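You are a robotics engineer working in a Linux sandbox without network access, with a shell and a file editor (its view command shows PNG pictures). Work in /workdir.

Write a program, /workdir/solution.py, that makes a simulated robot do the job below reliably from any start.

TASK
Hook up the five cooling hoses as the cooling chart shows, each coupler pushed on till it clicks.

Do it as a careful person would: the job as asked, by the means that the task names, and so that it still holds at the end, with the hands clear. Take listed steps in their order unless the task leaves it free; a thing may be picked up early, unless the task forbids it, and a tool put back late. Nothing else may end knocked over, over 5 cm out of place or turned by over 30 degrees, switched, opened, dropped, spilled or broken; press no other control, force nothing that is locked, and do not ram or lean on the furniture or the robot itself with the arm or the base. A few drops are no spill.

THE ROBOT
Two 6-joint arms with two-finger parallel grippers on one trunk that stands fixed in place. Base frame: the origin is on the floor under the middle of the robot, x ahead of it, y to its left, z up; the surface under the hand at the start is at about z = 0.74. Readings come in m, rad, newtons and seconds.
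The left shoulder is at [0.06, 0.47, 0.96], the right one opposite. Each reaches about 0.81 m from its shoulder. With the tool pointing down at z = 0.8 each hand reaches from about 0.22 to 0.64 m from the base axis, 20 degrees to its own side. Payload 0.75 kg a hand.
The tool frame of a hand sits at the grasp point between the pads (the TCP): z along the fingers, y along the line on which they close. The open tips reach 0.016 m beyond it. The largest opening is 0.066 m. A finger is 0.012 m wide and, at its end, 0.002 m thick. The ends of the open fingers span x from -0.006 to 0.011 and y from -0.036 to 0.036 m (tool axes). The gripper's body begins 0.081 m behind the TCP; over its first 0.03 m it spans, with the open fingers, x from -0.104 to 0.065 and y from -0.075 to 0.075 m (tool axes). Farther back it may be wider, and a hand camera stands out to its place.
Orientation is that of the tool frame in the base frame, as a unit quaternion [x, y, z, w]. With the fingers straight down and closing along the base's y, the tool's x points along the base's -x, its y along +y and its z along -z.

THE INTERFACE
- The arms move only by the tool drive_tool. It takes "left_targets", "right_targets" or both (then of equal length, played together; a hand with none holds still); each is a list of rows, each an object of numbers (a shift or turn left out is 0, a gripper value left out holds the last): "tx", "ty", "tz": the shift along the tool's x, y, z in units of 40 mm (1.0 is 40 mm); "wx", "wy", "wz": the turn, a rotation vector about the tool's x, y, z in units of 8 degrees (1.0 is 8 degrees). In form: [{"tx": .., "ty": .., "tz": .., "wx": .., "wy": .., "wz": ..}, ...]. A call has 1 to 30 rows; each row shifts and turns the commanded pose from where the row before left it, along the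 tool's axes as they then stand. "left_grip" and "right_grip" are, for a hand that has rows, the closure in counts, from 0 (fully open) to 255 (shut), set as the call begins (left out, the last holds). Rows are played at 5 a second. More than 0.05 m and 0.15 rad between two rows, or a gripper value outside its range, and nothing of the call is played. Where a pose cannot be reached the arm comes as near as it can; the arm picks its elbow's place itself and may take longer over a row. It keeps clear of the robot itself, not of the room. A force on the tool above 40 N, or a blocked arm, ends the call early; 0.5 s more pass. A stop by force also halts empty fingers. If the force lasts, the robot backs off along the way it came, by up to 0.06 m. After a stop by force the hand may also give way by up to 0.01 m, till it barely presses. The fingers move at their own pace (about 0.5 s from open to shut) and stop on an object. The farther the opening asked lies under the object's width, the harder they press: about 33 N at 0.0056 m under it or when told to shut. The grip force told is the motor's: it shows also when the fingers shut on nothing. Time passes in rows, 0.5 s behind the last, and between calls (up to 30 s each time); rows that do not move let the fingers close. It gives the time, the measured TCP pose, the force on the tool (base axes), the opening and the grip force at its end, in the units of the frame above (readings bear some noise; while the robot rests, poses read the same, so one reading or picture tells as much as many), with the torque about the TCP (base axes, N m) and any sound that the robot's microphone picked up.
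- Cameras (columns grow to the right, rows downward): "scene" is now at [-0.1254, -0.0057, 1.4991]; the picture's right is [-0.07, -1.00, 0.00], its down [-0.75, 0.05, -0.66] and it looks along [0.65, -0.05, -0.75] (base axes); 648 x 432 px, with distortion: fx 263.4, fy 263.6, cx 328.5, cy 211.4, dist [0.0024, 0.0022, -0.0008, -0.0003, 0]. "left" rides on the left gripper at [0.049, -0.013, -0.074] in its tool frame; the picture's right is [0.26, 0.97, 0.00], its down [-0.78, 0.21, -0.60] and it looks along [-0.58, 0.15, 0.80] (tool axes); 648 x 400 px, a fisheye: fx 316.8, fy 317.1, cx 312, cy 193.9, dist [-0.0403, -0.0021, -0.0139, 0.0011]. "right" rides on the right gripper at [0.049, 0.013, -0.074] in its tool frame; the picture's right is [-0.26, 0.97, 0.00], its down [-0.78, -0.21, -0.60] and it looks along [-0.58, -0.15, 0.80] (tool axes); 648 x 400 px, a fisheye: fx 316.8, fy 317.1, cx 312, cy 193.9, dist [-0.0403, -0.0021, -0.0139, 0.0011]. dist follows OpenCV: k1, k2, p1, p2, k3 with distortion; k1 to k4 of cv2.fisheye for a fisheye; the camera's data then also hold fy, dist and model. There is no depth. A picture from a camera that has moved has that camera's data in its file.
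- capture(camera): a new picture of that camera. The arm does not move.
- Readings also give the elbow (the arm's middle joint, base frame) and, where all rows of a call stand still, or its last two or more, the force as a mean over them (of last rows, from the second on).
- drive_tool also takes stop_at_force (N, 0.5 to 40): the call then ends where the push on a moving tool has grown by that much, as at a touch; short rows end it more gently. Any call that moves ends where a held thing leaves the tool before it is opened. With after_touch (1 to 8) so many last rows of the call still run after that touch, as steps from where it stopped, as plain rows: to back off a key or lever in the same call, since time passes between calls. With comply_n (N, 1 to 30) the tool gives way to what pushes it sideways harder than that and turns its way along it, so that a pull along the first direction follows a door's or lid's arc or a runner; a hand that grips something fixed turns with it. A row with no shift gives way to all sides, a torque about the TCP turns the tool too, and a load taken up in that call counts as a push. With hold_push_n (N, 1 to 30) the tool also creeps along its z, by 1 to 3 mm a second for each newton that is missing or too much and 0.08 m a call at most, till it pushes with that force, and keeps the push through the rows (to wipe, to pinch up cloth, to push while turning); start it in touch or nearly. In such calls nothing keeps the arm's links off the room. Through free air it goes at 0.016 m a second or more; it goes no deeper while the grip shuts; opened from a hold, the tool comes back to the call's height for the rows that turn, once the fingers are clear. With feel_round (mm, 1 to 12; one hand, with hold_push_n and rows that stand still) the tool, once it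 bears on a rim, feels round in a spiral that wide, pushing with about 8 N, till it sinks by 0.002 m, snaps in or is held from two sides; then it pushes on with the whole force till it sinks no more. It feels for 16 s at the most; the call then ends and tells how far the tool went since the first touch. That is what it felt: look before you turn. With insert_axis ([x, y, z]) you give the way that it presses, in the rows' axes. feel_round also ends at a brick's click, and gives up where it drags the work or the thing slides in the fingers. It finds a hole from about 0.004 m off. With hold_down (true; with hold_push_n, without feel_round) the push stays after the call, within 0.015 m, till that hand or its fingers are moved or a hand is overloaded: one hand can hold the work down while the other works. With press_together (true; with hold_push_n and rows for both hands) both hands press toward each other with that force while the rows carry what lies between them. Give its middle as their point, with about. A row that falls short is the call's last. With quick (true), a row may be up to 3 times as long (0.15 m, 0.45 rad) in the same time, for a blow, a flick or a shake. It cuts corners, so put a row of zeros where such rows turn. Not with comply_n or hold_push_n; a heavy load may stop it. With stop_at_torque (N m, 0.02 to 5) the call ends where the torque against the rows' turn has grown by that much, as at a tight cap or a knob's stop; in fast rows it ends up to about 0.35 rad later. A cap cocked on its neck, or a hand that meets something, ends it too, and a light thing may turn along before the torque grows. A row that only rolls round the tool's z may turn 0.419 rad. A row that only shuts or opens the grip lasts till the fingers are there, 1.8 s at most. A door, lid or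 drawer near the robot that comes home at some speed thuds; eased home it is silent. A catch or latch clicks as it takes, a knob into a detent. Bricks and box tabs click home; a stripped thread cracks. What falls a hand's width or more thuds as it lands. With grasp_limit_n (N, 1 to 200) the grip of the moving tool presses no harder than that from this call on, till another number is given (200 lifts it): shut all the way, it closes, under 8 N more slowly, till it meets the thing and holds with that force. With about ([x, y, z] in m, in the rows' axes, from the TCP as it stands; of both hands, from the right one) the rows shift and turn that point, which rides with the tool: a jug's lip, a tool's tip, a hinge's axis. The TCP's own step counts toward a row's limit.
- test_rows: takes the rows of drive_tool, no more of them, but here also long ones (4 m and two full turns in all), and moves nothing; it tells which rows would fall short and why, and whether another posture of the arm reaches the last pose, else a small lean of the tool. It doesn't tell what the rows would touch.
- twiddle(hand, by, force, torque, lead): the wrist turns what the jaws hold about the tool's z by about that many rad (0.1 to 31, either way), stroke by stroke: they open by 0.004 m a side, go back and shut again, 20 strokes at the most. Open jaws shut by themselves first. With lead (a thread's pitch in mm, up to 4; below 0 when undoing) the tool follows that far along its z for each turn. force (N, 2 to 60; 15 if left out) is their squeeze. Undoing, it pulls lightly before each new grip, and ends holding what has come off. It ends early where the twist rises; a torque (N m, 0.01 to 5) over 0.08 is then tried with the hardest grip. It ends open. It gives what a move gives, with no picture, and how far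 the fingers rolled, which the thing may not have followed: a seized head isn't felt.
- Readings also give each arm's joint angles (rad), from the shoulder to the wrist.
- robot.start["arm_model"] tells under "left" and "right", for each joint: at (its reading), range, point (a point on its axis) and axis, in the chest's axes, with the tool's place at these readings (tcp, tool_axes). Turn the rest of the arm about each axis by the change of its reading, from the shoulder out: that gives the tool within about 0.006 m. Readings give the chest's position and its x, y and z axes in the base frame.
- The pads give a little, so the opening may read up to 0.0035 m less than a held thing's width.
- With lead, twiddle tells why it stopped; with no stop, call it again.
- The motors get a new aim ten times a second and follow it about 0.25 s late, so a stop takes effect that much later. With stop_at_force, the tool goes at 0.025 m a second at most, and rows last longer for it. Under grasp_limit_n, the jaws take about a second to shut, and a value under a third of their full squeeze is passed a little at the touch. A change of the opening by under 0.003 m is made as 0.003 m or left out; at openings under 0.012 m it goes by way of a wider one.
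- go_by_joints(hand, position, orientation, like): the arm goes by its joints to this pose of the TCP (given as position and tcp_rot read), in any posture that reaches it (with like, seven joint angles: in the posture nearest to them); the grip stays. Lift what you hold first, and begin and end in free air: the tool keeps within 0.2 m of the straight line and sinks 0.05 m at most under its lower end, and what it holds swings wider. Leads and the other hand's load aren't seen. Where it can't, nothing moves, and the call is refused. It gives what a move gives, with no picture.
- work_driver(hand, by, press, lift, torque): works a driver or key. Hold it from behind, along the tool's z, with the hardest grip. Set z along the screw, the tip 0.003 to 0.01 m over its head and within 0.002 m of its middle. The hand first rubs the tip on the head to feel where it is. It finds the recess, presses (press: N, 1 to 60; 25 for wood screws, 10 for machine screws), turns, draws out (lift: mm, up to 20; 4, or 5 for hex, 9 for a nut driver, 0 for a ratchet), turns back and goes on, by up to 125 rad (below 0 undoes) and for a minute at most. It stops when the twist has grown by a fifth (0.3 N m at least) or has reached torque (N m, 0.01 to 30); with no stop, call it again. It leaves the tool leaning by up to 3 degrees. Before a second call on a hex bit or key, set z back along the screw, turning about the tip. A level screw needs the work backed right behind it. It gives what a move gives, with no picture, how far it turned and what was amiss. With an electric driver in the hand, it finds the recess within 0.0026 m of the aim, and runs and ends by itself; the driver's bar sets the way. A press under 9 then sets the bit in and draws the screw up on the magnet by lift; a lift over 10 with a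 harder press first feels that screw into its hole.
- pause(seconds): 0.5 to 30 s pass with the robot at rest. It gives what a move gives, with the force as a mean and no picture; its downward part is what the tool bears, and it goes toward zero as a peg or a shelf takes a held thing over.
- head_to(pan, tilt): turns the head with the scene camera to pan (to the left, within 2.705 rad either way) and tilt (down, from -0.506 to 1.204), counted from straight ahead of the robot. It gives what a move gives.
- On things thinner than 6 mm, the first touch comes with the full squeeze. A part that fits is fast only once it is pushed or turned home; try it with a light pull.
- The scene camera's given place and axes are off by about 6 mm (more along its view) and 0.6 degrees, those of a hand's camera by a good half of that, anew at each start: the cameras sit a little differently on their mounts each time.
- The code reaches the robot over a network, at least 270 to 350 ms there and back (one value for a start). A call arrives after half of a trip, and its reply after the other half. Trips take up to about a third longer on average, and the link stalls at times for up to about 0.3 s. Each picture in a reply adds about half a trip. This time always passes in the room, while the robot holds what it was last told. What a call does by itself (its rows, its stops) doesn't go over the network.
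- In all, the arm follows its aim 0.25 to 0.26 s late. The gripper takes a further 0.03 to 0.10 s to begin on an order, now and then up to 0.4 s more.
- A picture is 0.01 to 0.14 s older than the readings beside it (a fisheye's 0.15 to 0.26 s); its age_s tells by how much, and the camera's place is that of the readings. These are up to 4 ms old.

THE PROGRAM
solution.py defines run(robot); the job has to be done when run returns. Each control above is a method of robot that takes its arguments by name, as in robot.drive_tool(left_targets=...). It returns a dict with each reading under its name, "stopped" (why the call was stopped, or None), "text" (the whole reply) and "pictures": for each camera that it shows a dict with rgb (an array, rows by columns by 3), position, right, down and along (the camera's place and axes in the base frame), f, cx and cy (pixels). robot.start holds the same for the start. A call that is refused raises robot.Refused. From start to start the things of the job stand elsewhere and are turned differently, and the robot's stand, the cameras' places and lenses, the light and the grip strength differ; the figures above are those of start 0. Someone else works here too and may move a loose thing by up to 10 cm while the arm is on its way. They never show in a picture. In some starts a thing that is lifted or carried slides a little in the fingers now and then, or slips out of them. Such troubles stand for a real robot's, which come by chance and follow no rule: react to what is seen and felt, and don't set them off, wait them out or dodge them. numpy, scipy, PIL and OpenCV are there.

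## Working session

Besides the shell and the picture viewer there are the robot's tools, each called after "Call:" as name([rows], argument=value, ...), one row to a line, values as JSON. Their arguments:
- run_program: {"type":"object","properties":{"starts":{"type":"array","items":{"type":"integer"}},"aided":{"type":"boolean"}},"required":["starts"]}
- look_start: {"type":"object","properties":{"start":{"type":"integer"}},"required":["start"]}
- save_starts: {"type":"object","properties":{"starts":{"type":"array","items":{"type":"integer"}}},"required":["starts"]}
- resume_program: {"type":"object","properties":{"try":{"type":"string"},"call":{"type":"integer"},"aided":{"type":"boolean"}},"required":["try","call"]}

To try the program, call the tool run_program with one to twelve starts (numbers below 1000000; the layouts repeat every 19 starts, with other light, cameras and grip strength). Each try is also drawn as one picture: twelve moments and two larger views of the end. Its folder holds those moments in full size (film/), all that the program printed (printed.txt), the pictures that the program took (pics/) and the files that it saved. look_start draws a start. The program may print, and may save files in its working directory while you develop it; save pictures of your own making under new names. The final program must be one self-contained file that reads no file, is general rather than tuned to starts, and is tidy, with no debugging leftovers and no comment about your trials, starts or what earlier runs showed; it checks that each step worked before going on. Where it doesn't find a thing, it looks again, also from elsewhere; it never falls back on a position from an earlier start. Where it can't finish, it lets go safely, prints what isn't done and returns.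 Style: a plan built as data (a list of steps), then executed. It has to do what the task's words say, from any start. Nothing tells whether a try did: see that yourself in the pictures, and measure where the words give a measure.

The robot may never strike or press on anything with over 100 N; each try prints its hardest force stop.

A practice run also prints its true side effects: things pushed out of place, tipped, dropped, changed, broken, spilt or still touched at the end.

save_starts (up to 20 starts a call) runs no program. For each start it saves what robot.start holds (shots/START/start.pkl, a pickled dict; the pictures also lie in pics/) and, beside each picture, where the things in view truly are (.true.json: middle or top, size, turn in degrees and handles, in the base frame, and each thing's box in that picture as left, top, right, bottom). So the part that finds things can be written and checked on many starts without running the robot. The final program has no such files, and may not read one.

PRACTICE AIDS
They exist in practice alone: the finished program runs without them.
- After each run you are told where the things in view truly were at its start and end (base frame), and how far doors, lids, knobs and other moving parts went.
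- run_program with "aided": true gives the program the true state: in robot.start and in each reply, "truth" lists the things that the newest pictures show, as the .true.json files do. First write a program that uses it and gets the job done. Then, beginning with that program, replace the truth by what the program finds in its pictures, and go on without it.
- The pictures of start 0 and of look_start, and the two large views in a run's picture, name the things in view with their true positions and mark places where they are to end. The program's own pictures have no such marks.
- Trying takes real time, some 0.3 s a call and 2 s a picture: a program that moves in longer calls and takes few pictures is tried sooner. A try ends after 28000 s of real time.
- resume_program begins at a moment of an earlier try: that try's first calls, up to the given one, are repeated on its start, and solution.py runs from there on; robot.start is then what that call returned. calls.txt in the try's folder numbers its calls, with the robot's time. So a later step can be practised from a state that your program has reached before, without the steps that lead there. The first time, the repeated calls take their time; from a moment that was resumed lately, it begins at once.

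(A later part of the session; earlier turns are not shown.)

```bash
cd /workdir && cat src/h_moves.py
```

```text
# ------------------------------------------------------------- choosing moves

PITCHES = np.radians([20, 25, 15, 30, 10, 40, 0])    # at the first, the fingers bear flat on the hexagon
ROLLS = np.radians([0, 10, 20, 30])
TOUCH = NIPPLE_TIP - MOUTH      # where a coupler's middle is when its mouth reaches the nipple
CARRY = TABLE + 0.08            # a coupler at this height passes over those that are plugged in
DETOUR = 4.0                    # the cost of taking hold once more
SPARES = (-0.51, -0.45, -0.39, -0.29, -0.19, -0.12, -0.06, 0, 0.06, 0.12, 0.19, 0.29, 0.39, 0.45, 0.51)
TABLE_SIDE, STAND_FRONT, STAND_TOP = 0.64, 0.18, 0.84
GRIPPER = np.vstack([box([0, 0.01], [-0.015, 0, 0.015], [0.016]), box([-0.014, 0.016], [-0.028, 0, 0.028], [-0.02]),
                     box([-0.028, 0.029], [-0.04, 0, 0.04], [-0.05]), box([0.03, 0.072], [-0.04, 0.04], [-0.09, -0.056]),
                     box([-0.104, -0.02, 0.065], [-0.075, 0, 0.075], [-0.081])])


def grasp_poses(coupler, pitch):
    """The tool poses for a far look, a near look and the grasp."""
    level = frame(coupler.yaw)
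    axes = level @ leaning(pitch)
    place = coupler.point(GRIP_AT) - axes @ PADS
    return [(place + level @ offset, axes) for offset in ([-0.03, 0, 0.06], [-0.01, 0, 0.028], [0, 0, 0])]


def port_places(rig, port):
    """A coupler's places for a far look, for a near look and on the nipple."""
    far = np.r_[rig.port(port, TOUCH - 0.045)[:2], CARRY]
    return far, rig.port(port, TOUCH - 0.02) - 0.007 * Z, rig.port(port, SEATED)


def port_roll(hand, grasp, rig, port):
    """The least strain of plugging in at a port, and the roll about the nipple that gives it."""
    return min((hand.strain([grasp.tool(place, rig.axes @ frame(0, 0, roll)) for place in port_places(rig, port)])
                + 3 * roll ** 2, roll) for roll in -SIDES[hand.side] * ROLLS)


def hanging(hand, grasp, spot):
    """The least strain, and the held coupler's place and axes, to hang the hose's other end just over a spot."""
    yaw, options = 0.8 * heading(spot - hand.arm.shoulder), []
    for rise in np.radians([55, 68, 40]) - grasp.pitch:
        place = np.r_[spot[:2], TABLE + 0.39 + 0.052 * rise] + frame(yaw)[:, 0] * (0.098 - 0.045 * rise)
        strain = hand.strain([grasp.tool(place + up * Z, frame(yaw, rise)) for up in (0.07, -0.05)])
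        options.append((strain + 0.1 * len(options), place, frame(yaw, rise)))
    return min(options, key=lambda option: option[0])


def bow(colour, a, b, reach):
    """A hose that leaves two couplers straight and bends round between them."""
    t = np.linspace(0, 1, 50)[:, None]
    path = ((1 - t) ** 3 * a.point(TAIL) + 3 * t * (1 - t) ** 2 * a.point(-reach)
            + 3 * t * t * (1 - t) * b.point(-reach) + t ** 3 * b.point(TAIL))
    path[:, 2] = TABLE + 0.005 + (path[:, 2] - TABLE - 0.005) * np.abs(2 * t[:, 0] - 1)
    return Hose(colour, [a, b], path)


def hanging_end(put, side, width=0.105):
    """How the far end of a hose comes to lie when it is let down so far to one side of the end that is put down."""
    return Coupler(put.colour, put.place + frame(put.yaw) @ [-0.04, side * width, 0], put.yaw + side * 3 * width)


def span(entry):
    return PORTS[entry[1]] - PORTS[entry[2]]


def cramping(entry, other):
    """From 0 to 1, how little room the hose of another entry leaves between this entry's ports."""
    inside = [PORTS[port] for port in other[1:] if PORTS[entry[2]] < PORTS[port] < PORTS[entry[1]]]
    return ramp(np.diff(sorted(inside + [PORTS[port] for port in entry[1:]])).max(), 0.2, 0.1) if inside else 0.0


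def touching(hose, other):
    return ramp(np.linalg.norm(hose.points()[:, None, :2] - other.points()[:, :2], axis=-1).min(), 0.04, 0.01)


def crowding(coupler, points, slack=0.0):
    """How much things are in the fingers' way at a coupler; slack is how far off it may yet come to lie."""
    x, y, _ = ((points - coupler.point(GRIP_AT)) @ frame(coupler.yaw)).T
    height, front = points[:, 2] - TABLE, 0.045 if slack else 0.014
    room = np.max([np.abs(y) - 0.016 - 0.35 * height, x - front, -x - 0.014 - 0.8 * height], axis=0).min(initial=1)
    return 6 * ramp(room - 0.0045, 0.008 + slack, -0.008) ** 2


def least_costs(options, ends, carry, hinder, conflict):
    """For each way that the hoses can lie, the least cost of moving them all to ends, one at a time.

    Hose i can lie at the places options[i]. Taking it by its end e from place p to place d costs carry[e, p, d],
    and for each other hose at a place q, hinder[e, p, q] and conflict[d, q] more.
    """
    grid = np.ix_(*options)
    costs, before = np.where(sum(~ends[at] for at in grid), np.inf, 0).astype(np.float32), None
    while not np.array_equal(costs, before):
        before = costs
        for i, at in enumerate(grid):
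            others = grid[:i] + grid[i + 1:]
            then = costs + sum(conflict[at, other] for other in others)
            for e in (0, 1):
                onward = functools.reduce(np.minimum, (carry[e, at, d] + then.take([k], i) for k, d in enumerate(options[i])))
                costs = np.minimum(costs, onward + sum(hinder[e, at, other] for other in others))
    return costs


@dataclass
class Move:
    """What one hand does with one coupler, as a list of (step, arguments)."""
    cost: float = np.inf
    hand: Hand = None
    steps: tuple = ()


def cheapest(moves):
    return min(moves, key=lambda move: move.cost, default=Move())


class Planner:
    """Chooses the next move for the hoses as they lie.

    A hose is lifted by one end till it hangs free, and let down in front of its ports with that end going onto
    the first one; then its other end is plugged in. Loose hoses that it would cover are first laid aside, and
    one that is out of the right hand's reach is laid where that hand gets at it.
    """

    def __init__(self, rig, hands, table, hoses, failures):
        self.rig, self.hands, self.table, self.hoses, self.failures = rig, hands, table, hoses, failures
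        self.ways = list(itertools.product(hands, PITCHES))
        self.plugs = {(*way, port): self.plugging(*way, port) for way in self.ways for port in PORTS}

    def lying(self, back, across, yaw=0.0):
        return Coupler(BRASS, self.rig.point([-back, across, LYING - TABLE]), self.rig.yaw + yaw)

    def obstacles(self, hoses):
        seated = [self.rig.port(port, along) for port in self.rig.taken for along in (-0.05, -0.04, -0.03, -0.02)]
        return np.vstack([np.zeros((0, 3))] + [hose.points() for hose in hoses] + seated)

    def reach(self, hand, coupler, pitch):
        """The cost of having the fingers at a lying coupler; infinite if the gripper would meet the rig or the stand."""
        poses = grasp_poses(coupler, pitch)
        points = np.vstack([place + GRIPPER @ axes.T for place, axes in poses])
        x, y, z = self.rig.local(points).T
        on_rig = (np.abs(y) < 0.315) & (((x > -0.026) & (z > 0.03) & (z < 0.06)) | ((x > -0.006) & (z < 0.1)))
        on_stand = (points[:, 0] < STAND_FRONT + 0.015) & (points[:, 2] < STAND_TOP + 0.015)
        return np.inf if (on_rig | on_stand).any() else hand.strain(poses) + 2 * (pitch - PITCHES[0]) ** 2

    def picking(self, hand, hose, coupler, pitch):
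        """The cost of taking a coupler as it lies, leaving other hoses out of account."""
        own = np.vstack([hose.path_from(coupler)[10:]] + [c.place for c in hose.loose if c is not coupler])
        failed = [(who, how) for who, place, how in self.failures
                  if not isinstance(place, str) and np.linalg.norm(place[:2] - coupler.place[:2]) < 0.015]
        return self.reach(hand, coupler, pitch) + crowding(coupler, own) + len(failed) + 2 * failed.count((hand, pitch))

    def plugging(self, hand, pitch, port):
        lever, off_flat = abs(self.rig.port(port)[1] - hand.arm.shoulder[1]), abs(np.degrees(pitch - PITCHES[0]))
        if lever > 0.53 or off_flat > 11:
            return np.inf
        failed = sum(who is hand and isinstance(what, str) and what == port for who, what, _ in self.failures)
        strain = port_roll(hand, Grasp(self.lying(0, 0), pitch), self.rig, port)[0]
        return strain + 6 * ramp(lever, 0.44, 0.52) ** 2 + 0.025 * off_flat ** 2 + 1.5 * failed

    def onward(self, spot, port):
        """The cost of taking a coupler from a spot where it is yet to be laid to a port."""
        return min((self.plugs[hand, pitch, port] + self.reach(hand, spot, pitch) for hand in self.hands
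                    for pitch in PITCHES[:3] if self.plugs[hand, pitch, port] < np.inf), default=np.inf)

    def finish(self, hose, port):
        """Takes the free end of a hose that is plugged in to its port, or to where another grasp can."""
        coupler, root = hose.loose[0], self.rig.port(hose.ports[0], SEATED)
        others = self.obstacles(other for other in self.hoses if other is not hose)
        picks = [(self.picking(hand, hose, coupler, pitch), hand, pitch) for hand, pitch in self.ways]
        moves = [Move(cost + self.plugs[hand, pitch, port], hand, (("pick", coupler, pitch), ("plug", port)))
                 for cost, hand, pitch in picks if hose.doubt < 0.2]
        if cheapest(moves).cost < DETOUR:
            return cheapest(moves)
        for back, aside, yaw in itertools.product((0.1, 0.14, 0.18), np.arange(-0.1, 0.11, 0.025), (-0.4, 0, 0.4)):
            spot = self.lying(back, PORTS[port] + aside, yaw)
            if 0.07 < np.linalg.norm(spot.place - root) < 0.3 and np.linalg.norm(spot.place - coupler.place) > 0.02:
                then = DETOUR + crowding(spot, others, 0.008) + self.onward(spot, port) + abs(aside)
                moves += [Move(cost + then + self.reach(hand, spot, pitch), hand, (("pick", coupler, pitch), ("put_down", spot)))
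                          for cost, hand, pitch in picks if cost + then < np.inf]
        return cheapest(moves)

    def taking(self, hose, side, fixed):
        """For each hand and pitch, the cost and steps of lifting a hose by the end from which it bends to this side."""
        coupler = hose.end(side)
        cost = crowding(coupler, fixed, self.slack(hose)) + 2 * DETOUR * (hose.opens(coupler) != side)
        return [(cost + self.picking(hand, hose, coupler, pitch), (("pick", coupler, pitch), ("lift", hose)))
                for hand, pitch in self.ways]

    def laying(self, hose, side, fixed):
        """Likewise, of making a lifted hose lie as this one does."""
        x, y, _ = self.rig.local(hose.end(side).place)
        put = self.lying(-x - 0.02, y + side * 0.007)
        free = hanging_end(put, side)
        cost = crowding(put, fixed, 0.008) + 4 * max(abs(y) - 0.45, 0)
        return [(cost + self.reach(hand, put, pitch) + hanging(hand, Grasp(put, pitch), free.place)[0],
                 (("let_down", free, np.r_[put.place[:2], CARRY]), ("put_down", put))) for hand, pitch in self.ways]

    def starting(self, entry, side, fixed):
        """Likewise, of letting a lifted hose down before an entry's ports and plugging the held end in."""
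        first, second = entry[1:][::-side]
        spots, options = [], []
        for back, width in itertools.product((0.07, 0.095), np.arange(0.08, min(span(entry) + 0.035, 0.21), 0.02)):
            spot = hanging_end(self.lying(back, PORTS[first]), side, width)
            spots.append((crowding(spot, fixed, 0.02) + min(self.onward(spot, second), DETOUR + 1) + 2 * abs(width - 0.12), spot))
        for hand, pitch in self.ways:
            plug = self.plugs[hand, pitch, first]
            cost, spot = min([(plug + cost + hanging(hand, Grasp(spot, pitch), spot.place)[0], spot)
                              for cost, spot in spots if plug < np.inf], key=lambda way: way[0], default=(np.inf, None))
            options.append((cost, (("let_down", spot, port_places(self.rig, first)[0]), ("plug", first))))
        return options

    def slack(self, hose):
        return 0.0 if hose in self.hoses else 0.015

    def spare(self, across):
        """A hose as it would lie if laid aside there."""
        back = np.clip(self.rig.place[0] - 0.41, 0.09, 0.145)
        return bow(BRASS, *[self.lying(back, across + side * 0.052, side * 0.2) for side in (1, -1)], 0.25)

    def connected(self, entry):
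        """The hose of a chart entry as it will hang."""
        ends = [Coupler(entry[0], self.rig.port(port, SEATED), self.rig.yaw) for port in entry[1:]]
        return bow(entry[0], *ends, 0.28 - 0.25 * span(entry))

    def buried(self, hose, other):
        """From 0 to 1, how surely a loose hose lies under another one if both are there."""
        if other in self.hoses:
            return lies_under(self.table, hose, other) if hose in self.hoses else 0.0
        return touching(hose, other) * (1.0 if hose in self.hoses else 0.5)

    def covering(self, entry, hose):
        """From 0 to 1, how far a hose reaches into the U that a chart entry's hose will form."""
        x, y, _ = self.rig.local(hose.points()).T
        half = span(entry) / 2
        bend = SEATED + TAIL - (HOSE_LENGTH - np.pi * half) / 2
        clear = np.hypot(np.maximum(bend - x, 0), y - PORTS[entry[2]] - half).min() - half
        return ramp(clear - 2 * self.slack(hose), 0.02, -0.015)

    def begin(self, entries, detour):
        """The first move of the cheapest way to hook up these entries, if laying a hose aside costs detour."""
        loose = []
        for hose in sorted(self.hoses, key=lambda hose: -len(hose.loose)):
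            if not hose.ports and sum(h.colour == hose.colour for h in loose) < sum(e[0] == hose.colour for e in entries):
                loose.append(hose)
        if not loose:
            return Move()
        fixed = self.obstacles(hose for hose in self.hoses if hose not in loose)
        spares = [self.spare(across) for across in SPARES]
        places = loose + spares + [self.connected(entry) for entry in entries]
        first_spare, first_end = len(loose), len(loose + spares)
        never = [(np.inf, ())] * len(self.ways)
        leave = [[self.taking(hose, side, fixed) for hose in loose + spares] + [never] * len(entries) for side in (-1, 1)]
        arrive = [[never] * len(loose) + [self.laying(hose, side, fixed) for hose in spares]
                  + [self.starting(entry, side, fixed) for entry in entries] for side in (-1, 1)]
        leaving, arriving = (np.array([[[cost for cost, _ in ways] for ways in row] for row in table], np.float32)
                             for table in (leave, arrive))
        carry = leaving[:, :, None] + arriving[:, None]
        carry[:, :, first_spare:first_end] += detour

        hinder = np.array([[[crowding(hose.end(side), other.points(), self.slack(hose)) for other in places]
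                            for hose in places] for side in (-1, 1)], np.float32)
        conflict = hinder.mean(0)
        for (p, hose), (q, other) in itertools.permutations(enumerate(loose + spares), 2):
            hinder[:, p, q] += 5 * self.buried(hose, other)
            conflict[p, q] += 1.5 * touching(hose, other)
        for p, entry in enumerate(entries, first_end):
            conflict[p] = ([3 * DETOUR * self.covering(entry, hose) for hose in loose + spares]
                           + [2 * cramping(entry, other) for other in entries])
        np.fill_diagonal(conflict, np.inf)

        options = [[i] + [p for p in range(first_spare, len(places)) if places[p].colour in (BRASS, hose.colour)]
                   for i, hose in enumerate(loose)]
        costs = least_costs(options, np.arange(len(places)) >= first_end, carry.min(-1), hinder, conflict)
        moves = [Move()]
        for i, e in itertools.product(range(len(loose)), (0, 1)):
            others = np.delete(np.arange(len(loose)), i)
            for k, p in enumerate(options[i]):
                w, then = carry[e, i, p].argmin(), costs[tuple(k * (j == i) for j in range(len(loose)))]
                moves.append(Move(carry[e, i, p, w] + hinder[e, i, others].sum() + conflict[p, others].sum() + then,
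                                  self.ways[w][0], leave[e][i][w][1] + arrive[e][p][w][1]))
        return cheapest(moves)

    def next_move(self, chart, shifts):
        """The best move toward hooking up the chart; the more hoses have been laid aside, the less another is liked."""
        for hose in self.hoses:
            for _, a, b in chart:
                if hose.loose and hose.ports in ([a], [b]):
                    move = self.finish(hose, b if hose.ports == [a] else a)
                    if move.cost < np.inf:
                        return move
        entries = [entry for entry in chart if not set(entry[1:]) & set(self.rig.taken)]
        return self.begin(entries, DETOUR + max(shifts - 5, 0))
```

```bash
cd /workdir && cat src/z_debug.py && cat build.sh
```

```text
# ---- development only
import pickle, os, traceback, time
np.set_printoptions(suppress=True, linewidth=200, precision=4)
_D = dict(n=0, t=0.0, log=[], pics=0, truth=None, calls=0)
def _say(*a):
    with open("dbg.txt", "a") as f: print(f"[{_D['calls']} {_D['t']:.0f}s p{_D['pics']}]", *a, file=f)
def _mm(v): return (np.asarray(v) * 1000).round(1).tolist()
def _dg(v): return np.degrees(v).round(1).tolist()
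def _c(c): return c if not isinstance(c, Coupler) else f"{'?brk'[c.colour]}{_mm(c.place)} yaw{_dg(c.yaw)} rise{_dg(c.rise)} roll{_dg(c.roll)} s{c.score:.2f}"
class _Robot:
    def __init__(s, r): s.r = r; s.start = r.start; s.Refused = r.Refused
    def __getattr__(s, name):
        def call(**kw):
            r = getattr(s.r, name)(**kw); _D["calls"] += 1
            _D["t"] = r.get("time_s", _D["t"]); _D["last"] = r
            if name == "capture": _D["pics"] += 1
            if r.get("truth"): _D["truth"] = r["truth"]
            if r.get("stopped"): _say("STOPPED", r["stopped"])
            if r.get("heard"): _say("HEARD", r["heard"])
            return r
        return call
def _wrap(owner, name, after=None, before=None):
    f = owner[name] if isinstance(owner, dict) else getattr(owner, name)
    def g(*a, **k):
        if before: before(*a, **k)
        try: r = f(*a, **k)
        except Trouble as e:
            _say("TROUBLE in", name, e); raise
        if after: after(r, *a, **k)
        return r
    owner.__setitem__(name, g) if isinstance(owner, dict) else setattr(owner, name, g)
def _overlay(view, camera, ol, name):
    im = cv2.resize(np.asarray(view.camera.picture["rgb"])[..., ::-1].copy(), None, fx=2, fy=2, interpolation=cv2.INTER_CUBIC)
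    px, n = normals(camera, ol[0], ol[1]); off, st, cl = view.edges(px, n, ol[2], 2.5)
    for p, o, s, c in zip(px, off, st, cl):
        if np.abs(p).max() < 2000: cv2.circle(im, tuple(np.round(((p + .5) * 2 - .5) * 8).astype(int).tolist()), 10, (255, 255, 0) if not c else (0, 255, 0) if s > .5 and abs(o) < 1.2 else (255, 0, 255), -1, cv2.LINE_AA, 3)
    cv2.imwrite(f"d{_D['pics']:03d}_{name}.jpg", im)
def _keep(name, view, **k):
    pic = dict(view.camera.picture); pic["rgb"] = cv2.imencode(".png", np.asarray(pic["rgb"]))[1]
    with open("keep.pkl", "ab") as f: pickle.dump(dict(name=name, n=_D["pics"], pic=pic, eye=(view.camera.place, view.camera.axes), clear=np.packbits(view.clear > 0), truth=_D["last"].get("truth"), **k), f)
def _fc(r, view, guess, *a, **k):
    eye = view.camera; cam = eye.at(r.axes.T @ (eye.place - r.place), r.axes.T @ eye.axes)
    _overlay(view, cam, outline(sorted(coupler_parts(r.colour), key=lambda p: abs(p[0][:, 0].mean() - cam.place[0])), cam.place, -cam.place, .012), "c")
    _keep("coupler", view, guess=vars(guess), found=vars(r)); _say("  fit", _c(r))
def _fh(r, view, rig, place, *a):
    eye = view.camera; T = turn(r.x[3:]); cam = rig.seen_by(eye.at(place + r.x[:3] + T @ (eye.place - place), T @ eye.axes))
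    _overlay(view, cam, rig.outline(cam.place), "r"); _keep("rig", view, rig=(rig.place, rig.yaw, dict(rig.taken)), place=place, x=r.x)
    _say("  rig", _mm(r.x[:3]), _dg(r.x[3:]), round(r.share(), 2))
def _drawplan(P, hoses, sc=1.2):
    m = np.clip(P.maps[..., [1, 0, 2]] + P.maps[..., [0]] * [0, 0, 1] + P.maps[..., [3]] * .6 + ~P.clear[..., None] * .15, 0, 1)
    im = cv2.resize((m[::-1, ::-1] * 255).astype(np.uint8), None, fx=sc, fy=sc); H, W = P.clear.shape
    f = lambda p: np.round((np.array([W, H]) - .5 - ((np.asarray(p)[..., :2] - P.low) / CELL)[..., ::-1]) * sc - .5).astype(np.int32)
    for h in hoses:
        if h.path is not None: cv2.polylines(im, [f(h.path)], False, (0, 255, 0), 1)
        for e in h.ends:
            if isinstance(e, Coupler): cv2.arrowedLine(im, tuple(f(e.point(TAIL)).tolist()), tuple(f(e.point(.03)).tolist()), (255, 0, 255), 1)
    return im
def _e(e): return e if not isinstance(e, Coupler) else (*(e.place[:2] * 1000).round().astype(int).tolist(), int(np.degrees(e.yaw)))
def _hs(hoses): return " ".join(f"{'?brk'[h.colour]}{[_e(e) for e in h.ends]}{'' if h.doubt < .01 else round(float(h.doubt), 2)}".replace(" ", "") for h in hoses)
def _planner(r, p, rig, hands, table, hoses, *a):
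    cv2.imwrite(f"d{_D['pics']:03d}_plan.jpg", _drawplan(table, hoses))
    _say("survey", _hs(hoses))
def _ms(m): return f"{m.cost:.1f} {m.hand and m.hand.side} " + " ".join(f"{s[0]}:{','.join(str(round(np.degrees(a)) if isinstance(a, float) else _e(a)) for a in s[1:] if isinstance(a, (Coupler, str, float)))}".replace(" ", "") for s in m.steps)
def _hide(rig, view):
    if not view.camera.fisheye: _keep("scene", view, rig=(rig.place, rig.yaw, dict(rig.taken)), hands=[(h.shift, h.twist) for h in _D["job"].hands])
def _miss(h, pose): return _mm(h.pose[0] - pose[0]), _dg(turn_of(h.pose[1] @ pose[1].T))
_G = globals()
_wrap(_G, "fit_coupler", _fc); _wrap(_G, "fit_hand", _fh)
_wrap(_G, "mount_of", lambda r, v, n, g: _say("mount", _mm(r[0].place - n.place), round(r[1], 2)))
_wrap(Rig, "hide_in", before=_hide)
_wrap(Planner, "__init__", _planner)
_wrap(Planner, "next_move", lambda r, p, e, n: _say("MOVE", e[1] + e[2], _ms(r)))
_wrap(Job, "read_chart", lambda r, j: (_D.update(job=j), _say("rig", j.rig.place, _dg(j.rig.yaw), j.chart)))
_wrap(Job, "pick", lambda r, j, h, *a: _say("picked gap", h.gap))
for _n in ("lift", "let_down", "put_down", "rescue"): _wrap(Job, _n, before=lambda *a, _n=_n: _say("  " + _n))
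_wrap(Job, "plug", before=lambda j, h, p: _say("PLUG", p, h.side, np.round(port_roll(h, h.grasp, j.rig, p), 2), "lever", round(abs(j.rig.port(p)[1] - h.arm.shoulder[1]), 3)))
_wrap(Job, "push_on", lambda r, *a: _say("pushed", r), lambda j, h, root, *a: _D.update(root=root, rig=j.rig))
_wrap(Hand, "move", lambda r, h, *p, **k: _say("    move", *_miss(h, p[-1]), h.gap, _mm(h.trim)))
_wrap(Hand, "grip", lambda r, h, c: _say("    grip", c, h.gap))
_wrap(Hand, "press", lambda r, h, p, f: _say("    press", round(f[0]), _mm((h.load[0] - _D["root"]) @ _D["rig"].axes), _miss(h, p)[1], _D["last"][h.side + "_wrist_force"], h.gap, f[1:].round()))
_run = run
def run(robot):
    t = time.process_time()
    try: _run(_Robot(robot))
    except Exception:
        _say(traceback.format_exc()); print(traceback.format_exc()[-600:])
    _say("end, cpu", round(time.process_time() - t))
#!/bin/bash
cd /workdir
if [ "$1" = final ]; then cat src/[a-y]_*.py > solution.py; else cat src/[a-z]_*.py > solution.py; fi
python3 -c "import solution" && wc -l solution.py
```

```bash
cd /workdir && cat src/a_core.py src/b_arm.py src/g_hand.py
```

```text
"""Hooks up the five cooling hoses as the cooling chart shows."""
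import functools
import itertools
from dataclasses import dataclass

import cv2
import numpy as np
from scipy.ndimage import map_coordinates
from scipy.optimize import linear_sum_assignment
from scipy.spatial.transform import Rotation

X, Y, Z = np.eye(3)
TABLE = 0.74
SIDES = {"left": 1, "right": -1}


# ------------------------------------------------------------------ geometry

def turn(vector):
    """The rotation matrix of a rotation vector."""
    return cv2.Rodrigues(np.asarray(vector, float))[0]


def turn_of(matrix):
    return Rotation.from_matrix(matrix).as_rotvec()


def unit(v):
    return v / np.linalg.norm(v, axis=-1, keepdims=True)


def wrap(angle):
    return (angle + np.pi) % (2 * np.pi) - np.pi


def heading(v):
    return np.arctan2(v[..., 1], v[..., 0])


def frame(yaw, rise=0.0, roll=0.0):
    """Axes of a thing whose x has this yaw and rise and that is rolled about its x."""
    return turn(yaw * Z) @ turn(-rise * Y) @ turn(roll * X)


def leaning(pitch):
    """Tool axes with the fingers down, closing along y, and their tips swung forward by pitch."""
    return turn(-pitch * Y) @ np.diag([-1.0, 1.0, -1.0])


class Camera:
    """A lens at a place; its axes are right, down and along."""

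    def __init__(self, picture, place=None, axes=None):
        self.picture = picture
        if place is None:
            place = np.array(picture["position"], float)
            axes = np.array([picture[k] for k in ("right", "down", "along")], float).T
            axes = Rotation.from_matrix(axes).as_matrix()
        self.place, self.axes = place, axes
        self.f = np.array([picture["f"], picture.get("fy", picture["f"])])
        self.centre = np.array([picture["cx"], picture["cy"]])
        self.k = np.array(picture.get("dist", np.zeros(5)))
        self.fisheye = picture.get("model") == "fisheye"

    def at(self, place, axes):
        return Camera(self.picture, place, axes)

    def _bend(self, t):
        k, t2 = self.k, t * t
        return 1 + t2 * (k[0] + t2 * (k[1] + t2 * (k[2] + t2 * k[3])))

    def _distort(self, x, y):
        k, r2 = self.k, x * x + y * y
        g = r2 * (k[0] + r2 * (k[1] + r2 * k[4]))
        return np.stack([x * g + 2 * k[2] * x * y + k[3] * (r2 + 2 * x * x),
                         y * g + 2 * k[3] * x * y + k[2] * (r2 + 2 * y * y)], -1)

    def pixel(self, points):
        q = (np.asarray(points, float) - self.place) @ self.axes
        if self.fisheye:
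            r = np.hypot(q[..., 0], q[..., 1]) + 1e-12
            t = np.arctan2(r, q[..., 2])
            m = q[..., :2] * (t * self._bend(np.minimum(t, 1.2)) / r)[..., None]
        else:
            m = q[..., :2] / q[..., 2:]
            m = m + self._distort(m[..., 0], m[..., 1])
        return m * self.f + self.centre

    def ray(self, pixels):
        m = (np.asarray(pixels, float) - self.centre) / self.f
        if self.fisheye:
            t = d = np.linalg.norm(m, axis=-1, keepdims=True) + 1e-12
            for _ in range(8):
                t = d / self._bend(np.minimum(t, 1.2))
            v = np.concatenate([m * np.sin(t) / d, np.cos(t)], -1)
        else:
            v = m
            for _ in range(5):
                v = m - self._distort(v[..., 0], v[..., 1])
            v = unit(np.concatenate([v, np.ones_like(v[..., :1])], -1))
        return v @ self.axes.T

    def on_level(self, pixels, z):
        v = self.ray(pixels)
        return self.place + v * (z - self.place[2]) / v[..., 2:]


def sample(image, pixels):
    """The image's values at a grid of pixels, interpolated."""
    p = np.asarray(pixels, np.float32)
    return cv2.remap(image, p[..., 0], p[..., 1], cv2.INTER_LINEAR)


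def blur(image, sigma):
    return cv2.GaussianBlur(image, (0, 0), sigma)


def ramp(value, low, high):
    return np.clip((value - low) / (high - low), 0, 1)


# ---------------------------------------------------------------------- arms

JOINTS = [0, 1, 3, 4, 5, 6]
STIFFNESS = np.array([78.0, 200.0, 190.0, 40.0, 90.0, 25.0])    # N m per rad
LAST_LINK = np.array([-Z, Y, X]).T


class Arm:
    """Kinematics of one arm. Its angles are the readings, mirrored for the left arm."""

    def __init__(self, start, side):
        model = start["arm_model"][side]
        _, shoulder, _, elbow, _, wrist, _ = np.array(model["point"])
        self.shoulder = shoulder + np.array(start["chest position"])
        self.upper = np.linalg.norm(elbow - shoulder)
        self.fore = np.linalg.norm(wrist - elbow)
        self.hand = np.linalg.norm(np.array(model["tcp"]) - wrist)
        forward = np.cross(model["axis"][1], Z)
        self.crank = np.arctan2((elbow - shoulder) @ forward, (elbow - shoulder)[2]) - model["at"][1]
        self.mirror = np.array([-SIDES[side], 1, 1, -SIDES[side], 1, -SIDES[side]])
        self.low, self.high = np.array(model["range"])[JOINTS].T

    def _links(self, q):
        waist = turn(q[0] * Z)
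        fore = waist @ turn((q[1] + q[2] - np.pi / 2) * Y)
        elbow = self.shoulder + waist @ turn((q[1] + self.crank) * Y)[:, 2] * self.upper
        return waist, fore, elbow, elbow + fore[:, 0] * self.fore

    def pose(self, q):
        _, fore, _, wrist = self._links(q)
        axes = fore @ turn(q[3] * X) @ turn(q[4] * Y) @ turn(q[5] * X) @ LAST_LINK
        return wrist + axes[:, 2] * self.hand, axes

    def jacobian(self, q):
        waist, fore, elbow, wrist = self._links(q)
        place, axes = self.pose(q)
        about = np.array([Z, waist[:, 1], waist[:, 1], fore[:, 0], fore @ turn(q[3] * X)[:, 1], axes[:, 2]])
        through = np.array([self.shoulder, self.shoulder, elbow, wrist, wrist, wrist])
        return np.vstack([np.cross(about, place - through).T, about.T])

    def stretch(self, place, axes):
        """The distance from shoulder to wrist that a pose asks for, as a share of the arm's length."""
        return np.linalg.norm(place - axes[:, 2] * self.hand - self.shoulder) / (self.upper + self.fore)

    def angles(self, place, axes):
        """The joint angles for a pose, with the elbow up and the wrist bent down."""
        wrist = place - axes[:, 2] * self.hand - self.shoulder
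        a, b = self.upper, self.fore
        d = min(np.linalg.norm(wrist), a + b - 1e-6)
        lean = np.arctan2(np.hypot(*wrist[:2]), wrist[2]) - np.arccos((a * a + d * d - b * b) / (2 * a * d))
        bend = np.arccos(np.clip((d * d - a * a - b * b) / (2 * a * b), -1, 1))
        q = np.array([heading(wrist), lean - self.crank, bend + self.crank])
        m = self._links(q)[1].T @ axes @ LAST_LINK.T
        return np.r_[q, np.arctan2(m[1, 0], -m[2, 0]), np.arccos(np.clip(m[0, 0], -1, 1)), np.arctan2(m[0, 1], m[0, 2])]

    def strain(self, poses):
        """How awkward a run of poses is: 0 if easy, infinite if out of reach, at a stop or with a straight wrist."""
        stretch = max(self.stretch(*pose) for pose in poses)
        if stretch > 0.985:
            return np.inf
        q = np.array([self.angles(*pose) for pose in poses])
        room = min((q - self.low).min(), (self.high - q).min())
        if room < 0.12 or q[:, 4].min() < 0.17 or np.abs(np.diff(q, axis=0)).max(initial=0) > 2:
            return np.inf
        return (3 * ramp(stretch, 0.94, 0.985) ** 2 + 2 * ramp(q[:, 4].min(), 0.45, 0.17) ** 2
                + ramp(room, 0.4, 0.12) ** 2)

    def play(self, q):
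        """How far each joint sags under the arm's weight, and how far friction holds it back (rad)."""
        lever = -self.jacobian(q)[2]
        sag = lever * [0, 0.041, 0.026, 0.045, 0.031, 0]
        return sag, [0.0046, 0.0028, 0.0034, 0.0044, 0.0022, 0.0047] + np.abs(lever) * [0, 0.0224, 0.0168, 0, 0.018, 0]


def between(a, b, step=0.03, swing=0.12, least=1):
    """Poses along the straight way from pose a to pose b."""
    r = turn_of(a[1].T @ b[1])
    n = int(max(least, np.ceil(np.linalg.norm(b[0] - a[0]) / step), np.ceil(np.linalg.norm(r) / swing)))
    return [(a[0] + (b[0] - a[0]) * t, a[1] @ turn(r * t)) for t in np.arange(1, n + 1) / n]


# --------------------------------------------------------------------- hands

WIDE, AJAR, NARROW, SLIT, SHUT = 60, 120, 148, 170, 255     # openings of about 50, 35, 28, 22 and 0 mm
PADS = np.array([0.0045, 0, 0.011])     # where the pads take hold, in the tool frame
GRIP_AT = -0.0195                       # on the ferrule, so that the fingers can push on the hexagon's back
WAIST_TORQUE = 8.8                      # N m; the arm counts as blocked a little over this


class Trouble(Exception):
    """A step did not work."""


class Grasp:
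    """A coupler in the fingers. Its pose is given in the tool's frame with the tool's pitch taken out."""

    def __init__(self, coupler, pitch):
        self.pitch = pitch
        place = leaning(pitch) @ PADS - frame(0, coupler.rise)[:, 0] * GRIP_AT
        self.coupler = Coupler(coupler.colour, place, 0.0, rise=coupler.rise)

    def tool(self, place, axes):
        """The tool pose that gives the coupler this place and these axes."""
        level = axes @ frame(self.coupler.yaw, self.coupler.rise).T
        return place - level @ self.coupler.place, level @ leaning(self.pitch)

    def load(self, place, axes):
        """The coupler's place and axes at a tool pose."""
        level = axes @ leaning(self.pitch).T
        return place + level @ self.coupler.place, level @ self.coupler.axes


class Hand:
    """An arm with its gripper and camera.

    Poses are (place, axes) as the tool truly stands among the things; shift and twist lead from the
    readings to these. The soft joints are commanded past their goals by their sag and friction.
    """

    def __init__(self, robot, side):
        self.robot, self.side, self.arm = robot, side, Arm(robot.start, side)
        self.shift, self.twist = np.zeros(3), np.eye(3)
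        self.way = np.zeros(6)          # the way that each joint went last
        self.trim = np.zeros(3)         # added to goals, against what the model of the joints leaves out
        self.closure, self.sounds, self.parked, self.grasp = 0, "", False, None
        self.read(robot.start)
        self.aim, self.goal = self.reading, self.q
        place, axes = self.reading
        camera = Camera(robot.start["pictures"][side])
        self.mount = camera.at(axes.T @ (camera.place - place), axes.T @ camera.axes)

    def read(self, reply):
        self.q = np.array(reply[self.side + "_joint angles"])[JOINTS] * self.arm.mirror
        self.reading, self.gap = self.arm.pose(self.q), reply[self.side + "_finger_gap"]
        self.sounds += str(reply.get("heard") or "")

    @property
    def pose(self):
        return self.reading[0] + self.shift, self.twist @ self.reading[1]

    @property
    def load(self):
        return self.grasp.load(*self.pose)

    def as_read(self, pose):
        return pose[0] - self.shift, self.twist.T @ pose[1]

    def angles(self, pose):
        return self.arm.angles(*self.as_read((pose[0] + self.trim, pose[1])))

    def strain(self, poses):
        return self.arm.strain([self.as_read(pose) for pose in poses])

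    def drive(self, commands):
        """Plays commanded joint angles as rows. Tells whether they ran to their end."""
        poses = [self.aim]
        for q in commands:
            poses += between(poses[-1], self.arm.pose(q), 0.045, 0.14)
        rows = [dict(zip(("tx", "ty", "tz", "wx", "wy", "wz"),
                         map(float, [*a[1].T @ (b[0] - a[0]) / 0.04, *turn_of(a[1].T @ b[1]) / np.radians(8)])))
                for a, b in zip(poses, poses[1:])]
        self.aim, self.parked = poses[-1], False
        for first in range(0, len(rows), 30):
            reply = self.robot.drive_tool(**{f"{self.side}_targets": rows[first:first + 30],
                                             f"{self.side}_grip": self.closure})
            self.read(reply)
            if reply["stopped"]:
                self.aim, self.goal = self.arm.pose(self.q - self.arm.play(self.q)[0]), self.q
                return False
        return True

    def command(self, q):
        """The command that takes the joints on to these angles."""
        moved = np.abs(q - self.goal) > 0.001
        self.way, self.goal = np.where(moved, np.sign(q - self.goal), self.way), np.where(moved, q, self.goal)
        sag, friction = self.arm.play(q)
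        return q - sag + self.way * friction

    def route(self, poses, step):
        """Joint angles that lead through the poses: the tool goes straight while its joints turn evenly."""
        goals, here, q = [], self.arm.pose(self.goal)[0], self.goal
        for pose in poses:
            there, goal = pose[0] + self.trim - self.shift, self.angles(pose)
            count = int(max(np.linalg.norm(there - here) / step, np.abs(goal - q).max() / (5 * step))) + 1
            goals += [self.arm.angles(here + (there - here) * t, self.arm.pose(q + (goal - q) * t)[1])
                      for t in np.arange(1, count + 1) / count]
            here, q = there, goal
        return goals

    def move(self, *poses, step=0.025, learn=0.0):
        """Goes through the poses; the trim takes up the share learn of the miss at the last one."""
        ran = self.drive([self.command(q) for q in self.route(poses, step)])
        miss = poses[-1][0] - self.pose[0]
        if self.grasp and not (ran and self.holds()):
            raise Trouble("the coupler slipped or caught on something")
        if not ran or np.linalg.norm(miss) > 0.035:
            raise Trouble(f"the {self.side} hand was held up")
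        self.trim = np.clip(self.trim + learn * miss, -0.015, 0.015)

    def press(self, pose, force):
        """Holds the tool at a pose and bears on the held coupler with a force.

        What the waist can't give of it comes from a push along the arm, whose side part the nipple takes.
        """
        q, (place, _) = self.angles(pose), self.load
        jacobian = self.arm.jacobian(q)
        lever = self.twist.T @ (place + 0.015 * self.load[1][:, 0] - self.pose[0])

        def torques(f):
            return jacobian.T @ np.r_[self.twist.T @ f, np.cross(lever, self.twist.T @ f)]

        waist = torques(force)[0]
        beyond = waist - np.clip(waist, -WAIST_TORQUE, WAIST_TORQUE)
        sag, friction = self.arm.play(q)
        self.way, self.goal = np.sign(np.linalg.solve(jacobian, np.r_[force, 0, 0, 0])), q
        command = q - sag + self.way * friction + torques(force - Y * beyond / torques(Y)[0]) / STIFFNESS
        return self.drive(np.linspace(self.arm.angles(*self.aim), command, 4)[1:])

    def grip(self, closure):
        self.closure = closure
        self.drive([self.arm.angles(*self.aim)] * 2)

    def holds(self):
        """Whether the shut fingers stand on a ferrule."""
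        return 0.0095 < self.gap < 0.0145

    def jump(self, place, axes):
        """Goes through free air to a pose as read."""
        q = self.arm.angles(place, axes)
        self.read(self.robot.go_by_joints(hand=self.side, position=place.tolist(),
                                          orientation=Rotation.from_matrix(axes).as_quat().tolist(),
                                          like=np.insert(q * self.arm.mirror, 2, 0.0).tolist()))
        self.aim, self.goal, self.trim, self.parked = (place, axes), self.q, np.zeros(3), False

    def park(self):
        """Rises and goes where it is out of the way of the other hand and of the scene camera."""
        if self.parked:
            return
        home = np.array([0.3, 0.5 * SIDES[self.side], TABLE + 0.31]), leaning(0)
        place, axes = self.reading
        if place[2] < TABLE + 0.14:
            raised = self.arm.angles(np.r_[place[:2], TABLE + 0.18], axes)
            self.drive(np.linspace(self.q, np.r_[raised[:3], self.q[3:]], 6)[1:])
        try:
            self.jump(*home)
        except self.robot.Refused:
            self.drive(np.linspace(self.q, self.arm.angles(*home), 15)[1:])
        self.parked = True

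    def look(self):
        view = View(self.robot.capture(camera=self.side)["pictures"][self.side])
        view.hide(self.mount, finger_parts(self.gap) + palm_parts(self.gap))
        place, axes = self.pose
        view.camera = view.camera.at(place + axes @ self.mount.place, axes @ self.mount.axes)
        return view

    def find_mount(self):
        """Finds where the camera truly sits, looking at the fingers against the table."""
        for side, height in ((0.42, 0.16), (0.47, 0.12), (0.3, 0.2)):
            self.jump(np.array([0.45, side * SIDES[self.side], TABLE + height]), leaning(0.17))
            self.grip(AJAR)
            view = View(self.robot.capture(camera=self.side)["pictures"][self.side])
            mount, share = mount_of(view, self.mount, self.gap)
            if share > 0.6:
                self.mount = mount
                return
        raise Trouble(f"the {self.side} camera doesn't show its fingers")

    def sight(self, view, rig, spread=0.005, swing=0.025, least=0.5):
        """Corrects the pose by a view of the rig. Tells whether the rig was recognised."""
        found = fit_hand(view, rig, self.pose[0], spread, swing)
        if found.share() > least:
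            self.shift, self.twist = self.shift + found.x[:3], turn(found.x[3:]) @ self.twist
        return found.share() > least

    def see_held(self, view):
        """Finds how the coupler sits in the fingers and hides it in the view. Tells whether it was found."""
        eye, tool, held = view.camera, leaning(self.grasp.pitch), self.grasp.coupler
        view.camera = eye.at(tool @ self.mount.place, tool @ self.mount.axes)
        found = fit_coupler(view, held, (0.003, 0.0006, 0.003, 0.02, 0.12), starts=((0, 0), (0, -0.15), (0, 0.15)))
        if found.score > 0.45:
            self.grasp.coupler = found
        if hose_colour(view, self.grasp.coupler) != held.colour:
            raise Trouble("the hose in the hand has another colour")
        view.camera = eye
        place, axes = self.load
        view.hide(eye, [(place + corners @ axes.T, None) for corners, _ in coupler_parts(None)])
        return found.score > 0.45
```

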